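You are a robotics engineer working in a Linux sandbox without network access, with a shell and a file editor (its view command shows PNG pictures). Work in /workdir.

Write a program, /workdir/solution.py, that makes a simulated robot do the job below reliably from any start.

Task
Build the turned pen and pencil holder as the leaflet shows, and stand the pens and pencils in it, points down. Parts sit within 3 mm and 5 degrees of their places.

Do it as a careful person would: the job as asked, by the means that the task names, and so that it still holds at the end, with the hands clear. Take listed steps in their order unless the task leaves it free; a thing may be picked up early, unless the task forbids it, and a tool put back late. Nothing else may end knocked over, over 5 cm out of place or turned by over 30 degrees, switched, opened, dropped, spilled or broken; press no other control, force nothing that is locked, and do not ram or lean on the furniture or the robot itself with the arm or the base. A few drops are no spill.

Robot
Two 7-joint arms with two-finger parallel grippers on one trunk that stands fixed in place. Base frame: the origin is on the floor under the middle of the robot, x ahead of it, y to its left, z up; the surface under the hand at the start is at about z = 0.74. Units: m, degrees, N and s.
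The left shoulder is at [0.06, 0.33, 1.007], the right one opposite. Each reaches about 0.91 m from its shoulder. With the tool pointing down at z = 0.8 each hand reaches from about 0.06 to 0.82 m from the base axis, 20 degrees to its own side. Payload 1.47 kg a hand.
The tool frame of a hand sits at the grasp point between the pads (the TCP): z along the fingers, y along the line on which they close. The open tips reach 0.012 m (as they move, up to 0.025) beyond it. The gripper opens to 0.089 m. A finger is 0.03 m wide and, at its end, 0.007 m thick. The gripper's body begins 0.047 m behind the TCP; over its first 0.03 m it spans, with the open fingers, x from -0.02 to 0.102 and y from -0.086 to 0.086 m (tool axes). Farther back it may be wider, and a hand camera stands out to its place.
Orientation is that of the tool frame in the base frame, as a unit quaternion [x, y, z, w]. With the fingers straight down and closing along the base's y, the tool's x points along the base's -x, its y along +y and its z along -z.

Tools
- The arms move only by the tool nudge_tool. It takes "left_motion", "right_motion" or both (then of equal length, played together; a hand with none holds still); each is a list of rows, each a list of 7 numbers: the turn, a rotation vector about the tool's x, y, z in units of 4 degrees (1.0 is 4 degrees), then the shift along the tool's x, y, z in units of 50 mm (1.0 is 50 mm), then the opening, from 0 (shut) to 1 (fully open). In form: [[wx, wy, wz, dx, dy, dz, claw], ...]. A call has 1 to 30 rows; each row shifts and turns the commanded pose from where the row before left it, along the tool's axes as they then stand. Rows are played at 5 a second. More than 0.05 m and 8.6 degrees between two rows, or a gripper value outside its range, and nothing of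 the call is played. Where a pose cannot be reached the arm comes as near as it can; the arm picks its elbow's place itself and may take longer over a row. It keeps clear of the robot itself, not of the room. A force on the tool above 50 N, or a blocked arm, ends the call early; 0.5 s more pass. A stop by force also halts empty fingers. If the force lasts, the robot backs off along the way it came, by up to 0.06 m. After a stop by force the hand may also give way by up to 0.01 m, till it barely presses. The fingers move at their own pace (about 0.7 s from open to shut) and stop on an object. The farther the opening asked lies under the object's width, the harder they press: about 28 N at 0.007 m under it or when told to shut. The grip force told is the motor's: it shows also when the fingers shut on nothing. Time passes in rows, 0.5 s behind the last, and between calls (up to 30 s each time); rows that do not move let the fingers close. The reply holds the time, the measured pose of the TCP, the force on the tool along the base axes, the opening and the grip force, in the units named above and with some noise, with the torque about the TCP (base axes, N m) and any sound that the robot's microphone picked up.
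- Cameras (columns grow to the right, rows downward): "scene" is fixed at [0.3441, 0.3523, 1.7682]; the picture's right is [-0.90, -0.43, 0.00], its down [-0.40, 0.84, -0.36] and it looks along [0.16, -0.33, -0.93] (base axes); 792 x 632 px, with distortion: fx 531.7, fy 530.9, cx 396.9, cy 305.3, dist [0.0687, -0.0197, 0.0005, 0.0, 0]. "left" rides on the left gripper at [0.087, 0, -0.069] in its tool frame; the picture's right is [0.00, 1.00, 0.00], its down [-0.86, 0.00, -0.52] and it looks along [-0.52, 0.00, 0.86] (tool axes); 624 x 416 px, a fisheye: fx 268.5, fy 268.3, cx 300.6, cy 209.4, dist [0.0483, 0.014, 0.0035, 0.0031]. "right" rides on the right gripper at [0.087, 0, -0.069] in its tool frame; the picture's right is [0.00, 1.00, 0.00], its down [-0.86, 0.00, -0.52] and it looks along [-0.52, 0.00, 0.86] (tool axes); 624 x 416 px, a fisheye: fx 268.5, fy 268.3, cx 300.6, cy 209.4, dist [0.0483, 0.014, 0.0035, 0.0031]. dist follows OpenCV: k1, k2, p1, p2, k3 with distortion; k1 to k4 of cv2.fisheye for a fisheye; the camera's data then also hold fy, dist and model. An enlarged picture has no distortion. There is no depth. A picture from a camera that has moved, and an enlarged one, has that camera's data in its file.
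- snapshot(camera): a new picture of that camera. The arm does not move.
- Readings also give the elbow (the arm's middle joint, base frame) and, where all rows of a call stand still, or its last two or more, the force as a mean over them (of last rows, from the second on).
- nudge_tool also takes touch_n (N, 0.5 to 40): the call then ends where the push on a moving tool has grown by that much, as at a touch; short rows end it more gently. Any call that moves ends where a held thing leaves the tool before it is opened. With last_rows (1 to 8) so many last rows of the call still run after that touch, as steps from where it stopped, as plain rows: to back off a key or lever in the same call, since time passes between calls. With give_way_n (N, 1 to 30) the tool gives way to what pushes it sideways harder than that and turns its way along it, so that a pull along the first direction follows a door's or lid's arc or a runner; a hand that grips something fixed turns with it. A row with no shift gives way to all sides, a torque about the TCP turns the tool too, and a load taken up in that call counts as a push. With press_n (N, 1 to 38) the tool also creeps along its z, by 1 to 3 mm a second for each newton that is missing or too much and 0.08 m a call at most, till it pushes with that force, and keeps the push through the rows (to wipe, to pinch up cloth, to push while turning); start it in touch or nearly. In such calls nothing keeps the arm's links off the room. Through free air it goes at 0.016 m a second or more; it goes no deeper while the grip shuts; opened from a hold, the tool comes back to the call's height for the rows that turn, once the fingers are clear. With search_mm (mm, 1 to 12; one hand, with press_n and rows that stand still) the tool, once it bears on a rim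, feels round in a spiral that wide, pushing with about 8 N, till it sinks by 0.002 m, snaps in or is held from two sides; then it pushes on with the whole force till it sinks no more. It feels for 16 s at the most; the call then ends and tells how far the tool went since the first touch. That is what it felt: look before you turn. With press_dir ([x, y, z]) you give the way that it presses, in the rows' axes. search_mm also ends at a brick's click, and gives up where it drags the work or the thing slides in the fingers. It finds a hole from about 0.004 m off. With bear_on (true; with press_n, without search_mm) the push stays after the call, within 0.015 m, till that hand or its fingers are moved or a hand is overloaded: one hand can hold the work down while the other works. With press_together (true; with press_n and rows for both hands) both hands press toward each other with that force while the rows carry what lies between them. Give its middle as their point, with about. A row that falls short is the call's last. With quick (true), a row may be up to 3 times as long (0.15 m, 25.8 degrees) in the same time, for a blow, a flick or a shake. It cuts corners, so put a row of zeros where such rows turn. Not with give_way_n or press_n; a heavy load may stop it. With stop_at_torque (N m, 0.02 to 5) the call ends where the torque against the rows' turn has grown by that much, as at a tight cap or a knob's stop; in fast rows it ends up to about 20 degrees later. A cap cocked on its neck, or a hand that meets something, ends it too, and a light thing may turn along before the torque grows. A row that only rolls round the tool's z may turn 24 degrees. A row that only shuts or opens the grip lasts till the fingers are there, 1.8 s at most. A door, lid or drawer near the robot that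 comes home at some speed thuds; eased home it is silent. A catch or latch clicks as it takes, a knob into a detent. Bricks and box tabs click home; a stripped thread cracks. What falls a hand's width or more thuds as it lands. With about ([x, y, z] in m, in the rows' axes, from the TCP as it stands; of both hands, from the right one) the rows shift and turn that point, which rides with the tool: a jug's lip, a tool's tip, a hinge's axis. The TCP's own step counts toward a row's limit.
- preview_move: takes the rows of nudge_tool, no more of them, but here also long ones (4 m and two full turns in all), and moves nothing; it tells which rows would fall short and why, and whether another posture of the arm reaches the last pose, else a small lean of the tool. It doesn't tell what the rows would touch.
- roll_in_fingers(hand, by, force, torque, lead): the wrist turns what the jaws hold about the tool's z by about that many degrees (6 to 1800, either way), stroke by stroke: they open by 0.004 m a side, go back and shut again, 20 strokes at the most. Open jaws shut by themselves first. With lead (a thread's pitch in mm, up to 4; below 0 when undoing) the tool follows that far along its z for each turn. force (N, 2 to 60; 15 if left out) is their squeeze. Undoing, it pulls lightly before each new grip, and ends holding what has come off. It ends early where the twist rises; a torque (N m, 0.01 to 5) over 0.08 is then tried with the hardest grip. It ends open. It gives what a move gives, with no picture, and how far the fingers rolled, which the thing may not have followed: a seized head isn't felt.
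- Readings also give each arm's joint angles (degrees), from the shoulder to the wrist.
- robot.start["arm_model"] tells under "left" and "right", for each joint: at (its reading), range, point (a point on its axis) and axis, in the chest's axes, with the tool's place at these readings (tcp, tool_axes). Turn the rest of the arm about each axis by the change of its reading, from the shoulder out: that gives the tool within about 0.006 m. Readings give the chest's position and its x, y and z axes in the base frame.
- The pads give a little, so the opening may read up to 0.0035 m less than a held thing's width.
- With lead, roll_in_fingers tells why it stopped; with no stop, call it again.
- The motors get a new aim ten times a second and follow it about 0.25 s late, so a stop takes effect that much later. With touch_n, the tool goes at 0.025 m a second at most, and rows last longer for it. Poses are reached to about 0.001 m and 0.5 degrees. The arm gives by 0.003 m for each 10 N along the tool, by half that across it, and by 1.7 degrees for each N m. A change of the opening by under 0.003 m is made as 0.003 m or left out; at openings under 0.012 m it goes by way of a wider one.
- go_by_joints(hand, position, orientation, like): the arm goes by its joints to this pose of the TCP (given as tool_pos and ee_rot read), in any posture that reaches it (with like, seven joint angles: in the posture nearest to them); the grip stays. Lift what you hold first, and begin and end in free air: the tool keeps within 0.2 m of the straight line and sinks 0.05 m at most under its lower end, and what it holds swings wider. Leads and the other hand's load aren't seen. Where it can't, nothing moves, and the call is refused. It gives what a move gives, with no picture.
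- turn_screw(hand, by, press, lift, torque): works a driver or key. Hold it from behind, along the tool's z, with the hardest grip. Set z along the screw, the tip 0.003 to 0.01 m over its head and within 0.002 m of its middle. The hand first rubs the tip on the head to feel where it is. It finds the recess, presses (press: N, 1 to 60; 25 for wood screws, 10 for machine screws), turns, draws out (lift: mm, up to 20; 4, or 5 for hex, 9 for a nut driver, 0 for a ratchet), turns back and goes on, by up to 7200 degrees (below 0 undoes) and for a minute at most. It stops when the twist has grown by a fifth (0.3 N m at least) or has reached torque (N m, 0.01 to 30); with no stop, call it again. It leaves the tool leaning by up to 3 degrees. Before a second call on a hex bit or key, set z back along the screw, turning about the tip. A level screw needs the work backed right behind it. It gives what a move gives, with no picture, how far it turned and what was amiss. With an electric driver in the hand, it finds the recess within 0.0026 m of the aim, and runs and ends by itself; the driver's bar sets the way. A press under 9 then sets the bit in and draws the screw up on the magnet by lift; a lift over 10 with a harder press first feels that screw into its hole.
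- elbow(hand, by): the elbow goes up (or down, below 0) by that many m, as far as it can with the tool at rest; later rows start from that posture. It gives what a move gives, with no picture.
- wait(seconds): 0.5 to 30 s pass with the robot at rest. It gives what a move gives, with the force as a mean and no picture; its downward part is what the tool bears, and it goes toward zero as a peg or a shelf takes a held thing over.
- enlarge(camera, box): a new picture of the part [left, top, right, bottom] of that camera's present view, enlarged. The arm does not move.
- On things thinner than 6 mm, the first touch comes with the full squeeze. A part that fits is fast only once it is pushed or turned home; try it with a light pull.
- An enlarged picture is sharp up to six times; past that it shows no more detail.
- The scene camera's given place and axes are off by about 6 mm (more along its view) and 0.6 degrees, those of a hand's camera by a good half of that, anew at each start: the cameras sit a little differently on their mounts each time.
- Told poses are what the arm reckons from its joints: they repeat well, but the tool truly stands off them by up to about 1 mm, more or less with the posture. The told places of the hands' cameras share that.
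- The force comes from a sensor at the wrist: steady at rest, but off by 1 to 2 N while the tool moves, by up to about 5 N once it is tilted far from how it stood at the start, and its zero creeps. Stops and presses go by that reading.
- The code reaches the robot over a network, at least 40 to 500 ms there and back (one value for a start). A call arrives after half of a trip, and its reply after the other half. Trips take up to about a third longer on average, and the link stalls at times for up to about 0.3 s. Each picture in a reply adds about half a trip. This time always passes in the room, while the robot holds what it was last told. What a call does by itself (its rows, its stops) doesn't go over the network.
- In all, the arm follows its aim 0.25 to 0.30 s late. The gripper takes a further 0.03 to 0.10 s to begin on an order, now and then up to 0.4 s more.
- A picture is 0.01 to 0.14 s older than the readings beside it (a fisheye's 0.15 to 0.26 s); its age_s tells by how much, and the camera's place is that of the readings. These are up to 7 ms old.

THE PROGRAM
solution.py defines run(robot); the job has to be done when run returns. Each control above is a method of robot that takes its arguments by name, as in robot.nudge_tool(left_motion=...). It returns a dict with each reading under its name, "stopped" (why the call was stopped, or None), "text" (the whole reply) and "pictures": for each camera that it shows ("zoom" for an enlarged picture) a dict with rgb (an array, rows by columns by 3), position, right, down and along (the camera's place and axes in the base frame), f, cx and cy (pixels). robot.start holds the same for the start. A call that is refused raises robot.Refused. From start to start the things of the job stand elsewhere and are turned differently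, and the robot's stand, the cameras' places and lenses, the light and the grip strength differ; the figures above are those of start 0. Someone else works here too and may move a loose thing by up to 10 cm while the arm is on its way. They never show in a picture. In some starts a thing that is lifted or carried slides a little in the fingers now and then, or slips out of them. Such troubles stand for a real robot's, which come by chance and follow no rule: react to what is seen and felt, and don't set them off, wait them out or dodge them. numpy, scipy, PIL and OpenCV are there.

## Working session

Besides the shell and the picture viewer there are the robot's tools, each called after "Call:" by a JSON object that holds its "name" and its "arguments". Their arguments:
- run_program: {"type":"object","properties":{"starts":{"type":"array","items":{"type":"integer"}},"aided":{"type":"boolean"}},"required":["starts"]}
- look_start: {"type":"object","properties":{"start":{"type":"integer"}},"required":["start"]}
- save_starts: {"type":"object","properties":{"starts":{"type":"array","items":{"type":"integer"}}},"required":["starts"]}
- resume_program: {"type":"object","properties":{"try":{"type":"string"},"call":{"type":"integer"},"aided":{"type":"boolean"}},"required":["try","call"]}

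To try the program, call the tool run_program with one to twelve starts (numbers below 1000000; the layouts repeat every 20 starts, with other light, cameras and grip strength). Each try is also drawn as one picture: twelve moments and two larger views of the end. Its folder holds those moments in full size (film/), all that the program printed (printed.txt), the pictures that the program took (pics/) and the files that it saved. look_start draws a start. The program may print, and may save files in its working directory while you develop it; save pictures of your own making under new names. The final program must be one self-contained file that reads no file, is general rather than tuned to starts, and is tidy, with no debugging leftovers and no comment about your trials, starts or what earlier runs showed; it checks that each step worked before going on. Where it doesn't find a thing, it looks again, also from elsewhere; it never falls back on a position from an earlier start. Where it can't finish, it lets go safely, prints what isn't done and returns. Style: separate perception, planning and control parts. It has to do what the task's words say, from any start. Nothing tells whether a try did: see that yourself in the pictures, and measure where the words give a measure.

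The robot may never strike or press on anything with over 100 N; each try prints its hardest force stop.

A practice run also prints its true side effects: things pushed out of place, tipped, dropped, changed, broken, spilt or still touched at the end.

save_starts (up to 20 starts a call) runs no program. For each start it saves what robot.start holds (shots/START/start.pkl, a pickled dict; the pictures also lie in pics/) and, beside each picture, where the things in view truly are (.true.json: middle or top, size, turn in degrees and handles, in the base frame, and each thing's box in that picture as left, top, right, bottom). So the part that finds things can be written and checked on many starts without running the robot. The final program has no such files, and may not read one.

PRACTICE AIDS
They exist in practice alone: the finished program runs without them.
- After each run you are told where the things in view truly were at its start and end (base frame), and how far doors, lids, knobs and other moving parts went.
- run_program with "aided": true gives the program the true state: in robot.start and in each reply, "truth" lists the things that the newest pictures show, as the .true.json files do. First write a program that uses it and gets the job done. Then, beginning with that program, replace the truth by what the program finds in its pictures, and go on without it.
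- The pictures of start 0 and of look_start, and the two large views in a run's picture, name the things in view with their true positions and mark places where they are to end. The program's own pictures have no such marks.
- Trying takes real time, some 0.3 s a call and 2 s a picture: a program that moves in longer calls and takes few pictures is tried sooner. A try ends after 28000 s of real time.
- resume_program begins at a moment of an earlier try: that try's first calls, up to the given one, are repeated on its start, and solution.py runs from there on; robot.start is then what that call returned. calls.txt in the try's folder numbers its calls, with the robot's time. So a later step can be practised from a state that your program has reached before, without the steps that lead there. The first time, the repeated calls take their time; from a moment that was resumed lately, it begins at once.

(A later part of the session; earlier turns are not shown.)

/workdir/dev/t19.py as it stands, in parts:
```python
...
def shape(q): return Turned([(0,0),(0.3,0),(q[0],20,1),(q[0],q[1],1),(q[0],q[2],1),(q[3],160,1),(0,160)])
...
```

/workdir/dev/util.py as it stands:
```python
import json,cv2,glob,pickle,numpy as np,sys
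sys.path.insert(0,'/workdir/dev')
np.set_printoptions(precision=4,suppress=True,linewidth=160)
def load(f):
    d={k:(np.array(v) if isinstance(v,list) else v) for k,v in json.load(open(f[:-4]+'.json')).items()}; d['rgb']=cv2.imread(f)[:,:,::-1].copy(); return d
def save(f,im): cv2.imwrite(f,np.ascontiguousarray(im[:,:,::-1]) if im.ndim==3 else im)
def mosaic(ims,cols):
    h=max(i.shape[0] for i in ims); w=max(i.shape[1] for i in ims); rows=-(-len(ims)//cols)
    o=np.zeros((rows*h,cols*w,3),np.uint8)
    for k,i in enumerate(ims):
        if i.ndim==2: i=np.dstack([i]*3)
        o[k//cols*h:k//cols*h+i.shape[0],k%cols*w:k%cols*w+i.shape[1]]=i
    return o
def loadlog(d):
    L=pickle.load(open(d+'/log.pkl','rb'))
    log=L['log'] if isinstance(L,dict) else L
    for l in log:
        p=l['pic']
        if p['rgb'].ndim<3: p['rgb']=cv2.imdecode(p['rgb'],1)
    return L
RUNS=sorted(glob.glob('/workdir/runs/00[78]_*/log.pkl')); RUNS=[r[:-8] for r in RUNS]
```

View /workdir/runs/032_start139/film.png

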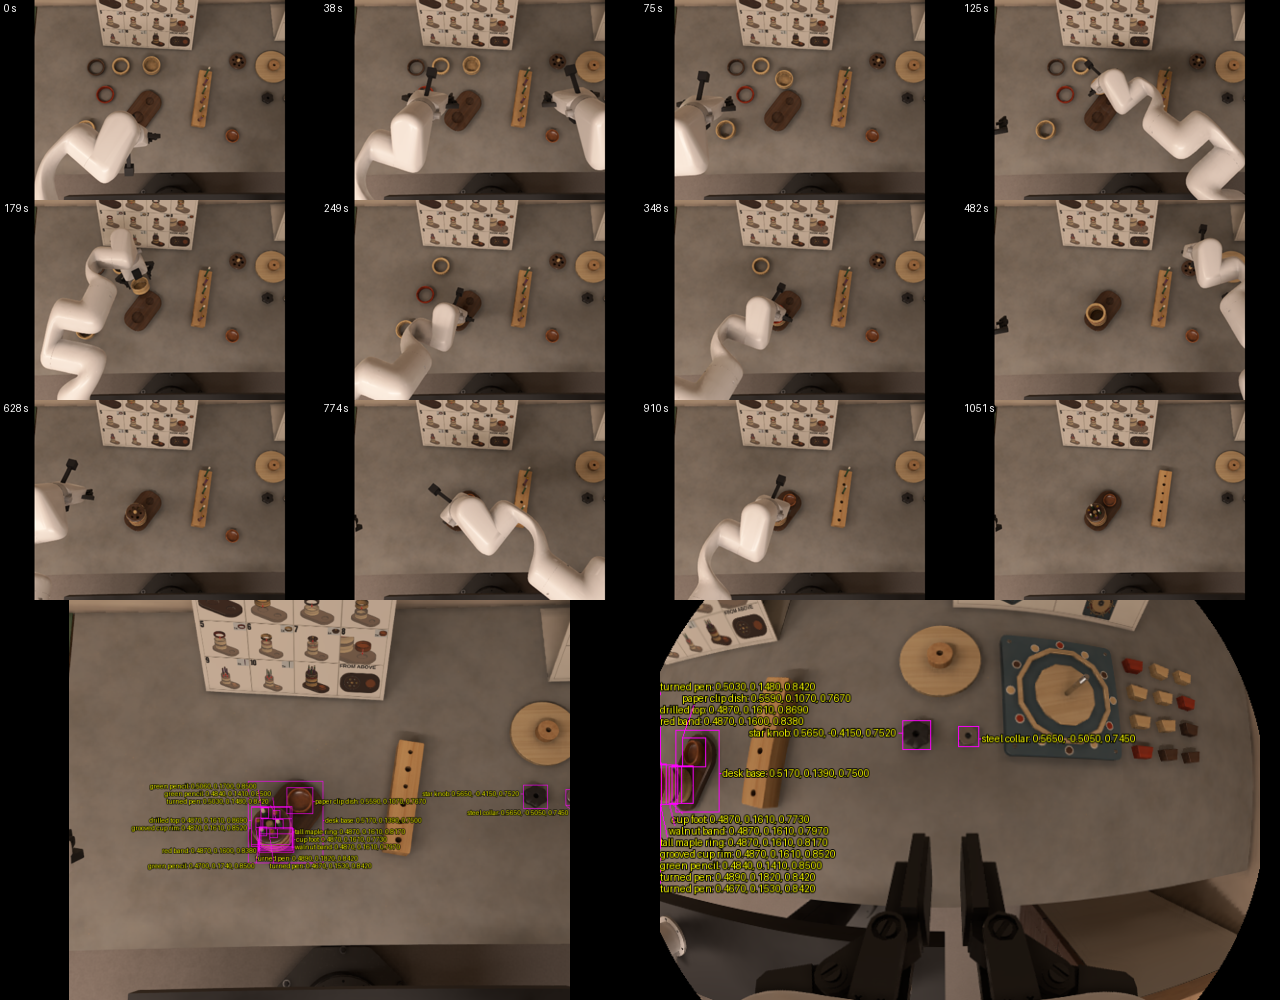

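```bash
cd /workdir && awk '$2>430 && $2<640' runs/032_start139/calls.txt | awk '{printf "%s:%s:%s  ", $1,$2,substr($4,1,6)} END{print ""}' | fold -w 220; ls runs/032_start139/pics | grep png | tr '\n' ' ' | fold -w 220; cat dev/rec.py | head -60; cat dev/mos.py
```

```text
311:431.3:go_by_  312:432.8:go_by_  313:434.8:go_by_  314:436.0:wait  315:436.2:snapsh  316:436.4:snapsh  317:438.7:go_by_  318:440.0:go_by_  319:441.2:wait  320:442.7:go_by_  321:444.8:go_by_  322:445.9:wait  323:446.2:
snapsh  324:446.4:snapsh  325:447.6:enlarg  326:450.6:enlarg  327:453.1:enlarg  328:456.9:go_by_  329:458.1:go_by_  330:459.3:wait  331:461.6:nudge_  332:463.2:go_by_  333:464.6:go_by_  334:465.7:go_by_  335:466.8:go_by_
  336:468.0:wait  337:468.2:enlarg  338:470.4:nudge_  339:473.1:nudge_  340:473.3:enlarg  341:475.6:nudge_  342:477.1:nudge_  343:477.3:enlarg  344:479.4:go_by_  345:480.2:go_by_  346:482.3:nudge_  347:483.8:go_by_  348:
485.4:go_by_  349:486.7:go_by_  350:487.9:wait  351:488.1:snapsh  352:488.4:snapsh  353:489.9:go_by_  354:492.0:go_by_  355:493.1:wait  356:495.4:go_by_  357:496.6:go_by_  358:497.9:wait  359:498.0:snapsh  360:498.3:snap
sh  361:499.4:enlarg  362:502.6:enlarg  363:505.3:enlarg  364:508.6:go_by_  365:510.7:go_by_  366:512.0:wait  367:514.5:nudge_  368:516.0:go_by_  369:517.4:go_by_  370:518.7:go_by_  371:519.9:wait  372:520.1:enlarg  373:
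522.1:nudge_  374:525.0:nudge_  375:525.2:enlarg  376:527.4:nudge_  377:528.8:nudge_  378:531.0:nudge_  379:532.4:go_by_  380:533.8:go_by_  381:535.2:go_by_  382:536.4:wait  383:536.6:snapsh  384:536.8:snapsh  385:539.2:
go_by_  386:540.5:go_by_  387:541.6:wait  388:543.9:go_by_  389:545.2:go_by_  390:546.4:wait  391:546.6:snapsh  392:546.8:snapsh  393:547.9:enlarg  394:551.1:enlarg  395:553.9:enlarg  396:557.9:go_by_  397:559.2:go_by_  
398:560.4:wait  399:562.7:nudge_  400:564.4:go_by_  401:565.9:go_by_  402:567.0:go_by_  403:568.2:wait  404:568.4:enlarg  405:570.6:nudge_  406:573.5:nudge_  407:573.7:enlarg  408:575.7:nudge_  409:577.3:nudge_  410:577.
5:enlarg  411:579.8:go_by_  412:581.0:go_by_  413:582.1:go_by_  414:583.1:go_by_  415:584.9:go_by_  416:586.7:go_by_  417:587.9:go_by_  418:589.8:go_by_  419:591.0:go_by_  420:592.8:go_by_  421:594.0:wait  422:594.1:enla
rg  423:595.2:enlarg  424:595.7:enlarg  425:598.5:nudge_  426:598.7:enlarg  427:600.8:nudge_  428:602.1:nudge_  429:603.5:nudge_  430:604.8:nudge_  431:606.1:nudge_  432:607.5:nudge_  433:608.8:nudge_  434:610.3:nudge_  
435:612.4:nudge_  436:612.6:enlarg  437:619.3:go_by_  438:621.4:go_by_  439:622.8:go_by_  440:624.0:wait  441:626.4:nudge_  442:628.1:go_by_  443:629.5:go_by_  444:631.5:go_by_  445:632.8:go_by_  446:634.3:go_by_  447:63
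5.3:go_by_  448:637.1:go_by_  449:639.0:go_by_  
000_left.png 000_right.png 000_scene.png 007_zoom.png 010_zoom.png 012_zoom.png 014_zoom.png 017_zoom.png 019_zoom.png 020_left.png 021_right.png 030_left.png 031_right.png 032_zoom.png 034_zoom.png 035_zoom.png 036_zoom
.png 037_zoom.png 038_zoom.png 039_zoom.png 040_zoom.png 053_zoom.png 063_left.png 064_right.png 073_left.png 074_right.png 075_zoom.png 076_zoom.png 078_zoom.png 079_zoom.png 080_zoom.png 081_zoom.png 082_zoom.png 083_z
oom.png 096_zoom.png 100_zoom.png 104_zoom.png 117_left.png 118_right.png 126_left.png 127_right.png 128_zoom.png 129_zoom.png 131_zoom.png 132_zoom.png 133_zoom.png 134_zoom.png 135_zoom.png 136_zoom.png 137_zoom.png 13
8_zoom.png 149_zoom.png 153_zoom.png 156_zoom.png 170_zoom.png 171_zoom.png 173_zoom.png 182_zoom.png 189_zoom.png 192_zoom.png 195_zoom.png 208_zoom.png 209_zoom.png 210_zoom.png 213_zoom.png 220_zoom.png 226_zoom.png 2
29_zoom.png 232_zoom.png 242_zoom.png 243_zoom.png 244_zoom.png 246_zoom.png 254_zoom.png 260_zoom.png 264_zoom.png 267_zoom.png 278_zoom.png 279_zoom.png 280_zoom.png 282_zoom.png 289_zoom.png 296_zoom.png 299_zoom.png 
302_zoom.png 315_zoom.png 316_zoom.png 317_zoom.png 319_zoom.png 327_zoom.png 340_zoom.png 343_zoom.png 346_zoom.png 357_left.png 358_right.png 365_left.png 366_right.png 367_zoom.png 368_zoom.png 369_zoom.png 380_zoom.p
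ng 383_zoom.png 386_zoom.png 395_left.png 396_right.png 403_left.png 404_right.png 405_zoom.png 406_zoom.png 407_zoom.png 417_zoom.png 420_zoom.png 429_left.png 430_right.png 437_left.png 438_right.png 439_zoom.png 440_z
oom.png 441_zoom.png 451_zoom.png 454_zoom.png 457_zoom.png 469_zoom.png 470_zoom.png 471_zoom.png 474_zoom.png 484_zoom.png 500_zoom.png 503_zoom.png 506_zoom.png 520_zoom.png 521_zoom.png 523_zoom.png 530_zoom.png 537_
zoom.png 541_zoom.png 544_zoom.png 553_zoom.png 554_zoom.png 555_zoom.png 557_zoom.png 573_zoom.png 582_zoom.png 585_zoom.png 588_zoom.png 596_zoom.png 597_zoom.png 598_zoom.png 600_zoom.png 615_zoom.png 622_zoom.png 626
_zoom.png 629_zoom.png 636_zoom.png 637_zoom.png 638_zoom.png 640_zoom.png 655_zoom.png 666_zoom.png 669_zoom.png 672_zoom.png 681_zoom.png 682_zoom.png 683_zoom.png 685_zoom.png 700_zoom.png 706_zoom.png 709_zoom.png 71
2_zoom.png 723_zoom.png 724_zoom.png 725_zoom.png 728_zoom.png 742_zoom.png 751_zoom.png 754_zoom.png 757_zoom.png 767_zoom.png 768_zoom.png 769_zoom.png 771_zoom.png 785_zoom.png 

# ---- development recorder -------------------------------------------------------------------------------------------
import os, pickle, time, traceback
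_LOG = open('trace.txt', 'w'); _S = dict(n=0, rig=None, truth=None, fits=[], tables=[], frame=Pose())
def _log(*a):
    print(*[np.round(x, 2).tolist() if isinstance(x, np.ndarray) else round(float(x), 2) if isinstance(x, (float, np.floating)) else x for x in a], file=_LOG, flush=True)
def _n(): return '#%d' % _S['n']
_call = Rig.call
def _rcall(self, control, **kw):
    _S['rig'] = self; _S['n'] += 1
    try: r = _call(self, control, **kw)
    except Setback as e: _S['n'] -= 1; _log(' ', _n(), 'REFUSED', e); raise
    if r.get('truth') and r.get('pictures'): _S['truth'] = r['truth']
    if r.get('stopped'): _log(' ', _n(), 'STOPPED', r['stopped'][:110])
    for line in r['text'].split('\n'):
        if any(w in line.lower() for w in ('sound', 'thud', 'click', 'heard')): _log(' ', _n(), 'TEXT', line[:200])
    return r
Rig.call = _rcall
_follow = Rig.follow
def _rfollow(self, hand, poses, stride=10.0, **o):
    p0 = self.tool(hand).p; ok = _follow(self, hand, poses, stride, **o); t = self.tool(hand)
    _log(' ', _n(), 'move', hand[0], '%.1fmm' % (np.linalg.norm(poses[-1].p - p0) / MM), 'err', (t.p - poses[-1].p) / MM, t.angle_to(poses[-1]), 'F', self.force(hand), '' if ok else 'NOT OK', o or '')
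    return ok
Rig.follow = _rfollow
_swing = Rig.swing
def _rswing(self, hand, legs):
    c = self.state['clock']; ok = _swing(self, hand, legs); t = self.tool(hand)
    _log(' ', _n(), 'swing', hand[0], len(legs), 'legs %.1fs' % (self.state['clock'] - c), 'top %.3f' % max(l[0].p[2] for l in legs), 'to', np.round(t.p, 3).tolist(), 'err', (t.p - legs[-1][0].p) / MM, t.angle_to(legs[-1][0]), '' if ok else 'NOT OK', np.round(np.degrees(self.posture(hand))).astype(int), 'off', np.degrees(np.abs(self.posture(hand) - legs[-1][1]).max()))
    return ok
Rig.swing = _rswing
_NAMES = {id(k.shape): k.name for k in (BASE, *STEPS, RACK, LEAFLET)}
def _truth_error(name, shape, pose):
    tn = {'pen': 'turned pen', 'pencil': 'green pencil', 'rack': 'drying block'}.get(name, name)
    T = [t for t in _S['truth'] or [] if t['name'] == tn]
    if not T: return ''
    c = pose(Z * shape.height / 2 * MM); t = min(T, key=lambda t: np.linalg.norm(c - t['centre']))
    return 'TRUTH d=%s tilt %s' % (np.round((c - t['centre']) / MM, 1).tolist(), t['tilt']) + (' dyaw %.1f' % wrap(pose.yaw - t['yaw'], 120) if name in ('drilled top', 'desk base') else '')
def _record(tag, views, shape, pose, fit, extra=''):
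    name = _NAMES.get(id(shape), '?'); w = _S['frame'] @ fit.pose if fit.pose.p[2] < 0.5 else fit.pose
    _log(' ', _n(), tag, name, 'q', fit.quality, 'n', fit.count, 'moved', (fit.pose.p - pose.p) / MM, 'lean', w.lean, 'turned', fit.pose.angle_to(pose), _truth_error(name, shape, w), extra)
    for v in views if len(views) <= 2 else ():
        im = np.clip(255 * (v.rgb / 255) ** 0.75, 0, 255).astype(np.uint8)[:, :, ::-1].copy()
        for u in v.project(shape.edges(fit.pose, v.pose.p, v.blockers)[0]):
            if np.abs(u).max() < 3000: cv2.circle(im, (int(round(u[0])), int(round(u[1]))), 1, (255, 255, 0), -1)
        cv2.putText(im, '%d %s q%.2f' % (v.n, name, fit.quality), (5, 20), 0, .7, (0, 255, 255), 2)
        cv2.imwrite('fit_%03d_%s.jpg' % (v.n, name.replace(' ', '_')), im)
        _S['fits'].append(dict(n=v.n, at=_S['n'], tag=tag, name=name, q=fit.quality, cam=(v.pose.p, v.pose.R), start=(pose.p, pose.R), fit=(fit.pose.p, fit.pose.R), truth=_S['truth'], blockers=_blk(v)))
def _blk(v): return [(_NAMES.get(id(s)) or s.half * 2, p.p, p.R) for s, p in v.blockers]
def _wrap_fit(fname, by_kind):
    inner = globals()[fname]
    def outer(views, what, pose, *a, **kw):
        depth = _S.get('depth', 0); _S['depth'] = depth + 1
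        try: fit = inner(views, what, pose, *a, **kw)
        finally: _S['depth'] = depth
        if depth == 0: _record(fname, views if isinstance(views, list) else [views], what.shape if by_kind else what, pose[0] if isinstance(pose, list) else pose, fit)
        return fit
    globals()[fname] = outer
_wrap_fit('locate', False)
for _f in ('refine', 'recognise', 'fit_load', 'recognise_fallen'):
import sys,glob; sys.path.insert(0,'/workdir/dev')
from util import *
d=glob.glob('/workdir/runs/%s*'%sys.argv[1])[0]; S=int(sys.argv[2]); cols=int(sys.argv[3]); ims=[]
for n in sys.argv[4:]:
    for f in sorted(glob.glob(d+'/fit_%03d_*.jpg'%int(n)))[:2]:
        im=cv2.imread(f); k=S/max(im.shape[:2]); ims.append(cv2.resize(im,None,fx=k,fy=k,interpolation=cv2.INTER_AREA))
cv2.imwrite('/workdir/dev/a.png',mosaic(ims,cols))
```

```bash
cd /workdir && python3 - <<'E'
import sys; sys.path.insert(0,'dev')
from util import *
import cv2
ims=[]
for n in (340,343,346,369,380,383,386,407,417,420,441,451,454,457,469):
    im=cv2.imread('runs/032_start139/pics/%03d_zoom.png'%n); k=300/max(im.shape[:2]); im=cv2.resize(im,None,fx=k,fy=k,interpolation=cv2.INTER_AREA)
    im=(255*(im/255.)**.7).astype('uint8'); cv2.putText(im,str(n),(4,18),0,.6,(0,255,255),2); ims.append(im)
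cv2.imwrite('dev/a.png',mosaic(ims,5))
E
awk '$2>395 && $2<432' runs/032_start139/calls.txt | awk '{printf "%s:%s:%s  ", $1,$2,substr($4,1,6)} END{print ""}' | fold -w 220; grep -h "slipped" runs/0[0-3]*/printed.txt | sort | uniq -c
```

```text
290:396.8:go_by_  291:397.8:go_by_  292:399.0:wait  293:401.6:nudge_  294:403.8:go_by_  295:405.3:go_by_  296:407.5:go_by_  297:409.4:go_by_  298:410.6:wait  299:410.8:enlarg  300:413.0:nudge_  301:415.7:nudge_  302:415.
9:enlarg  303:418.2:nudge_  304:419.8:nudge_  305:419.9:enlarg  306:422.8:go_by_  307:424.6:go_by_  308:426.2:go_by_  309:426.7:nudge_  310:429.7:nudge_  311:431.3:go_by_  
     12 Setback: the cup foot has slipped out of the fingers.
     11 Setback: the drilled top has slipped out of the fingers.
      8 Setback: the grooved cup rim has slipped out of the fingers.
     13 Setback: the paper clip dish has slipped out of the fingers.
     26 Setback: the pen has slipped out of the fingers.
     23 Setback: the pencil has slipped out of the fingers.
      9 Setback: the red band has slipped out of the fingers.
     12 Setback: the tall maple ring has slipped out of the fingers.
      8 Setback: the walnut band has slipped out of the fingers.
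```

View /workdir/dev/a.png

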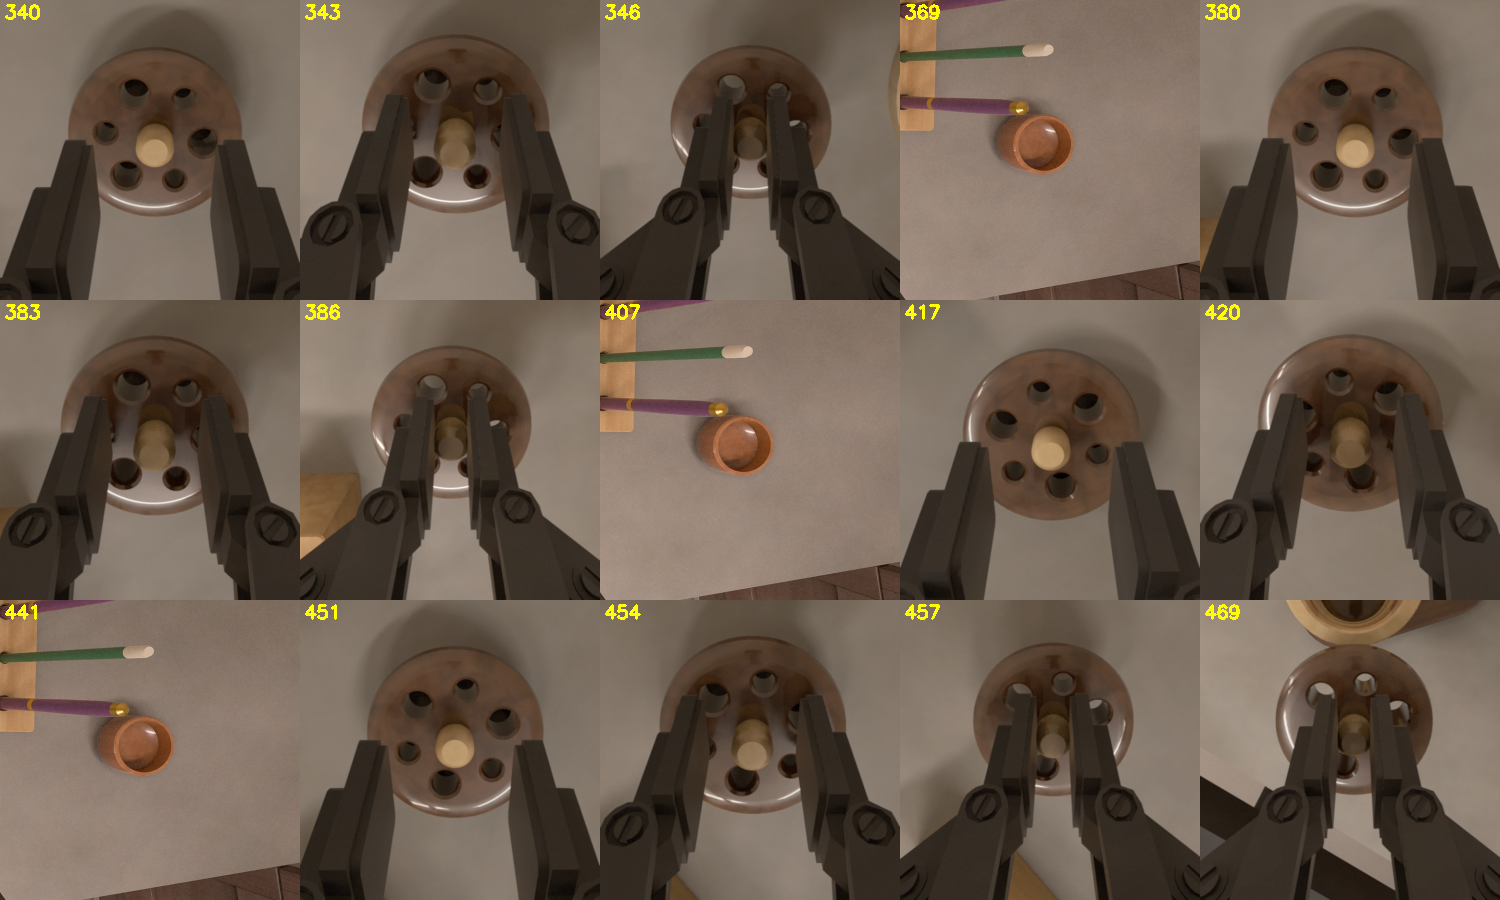

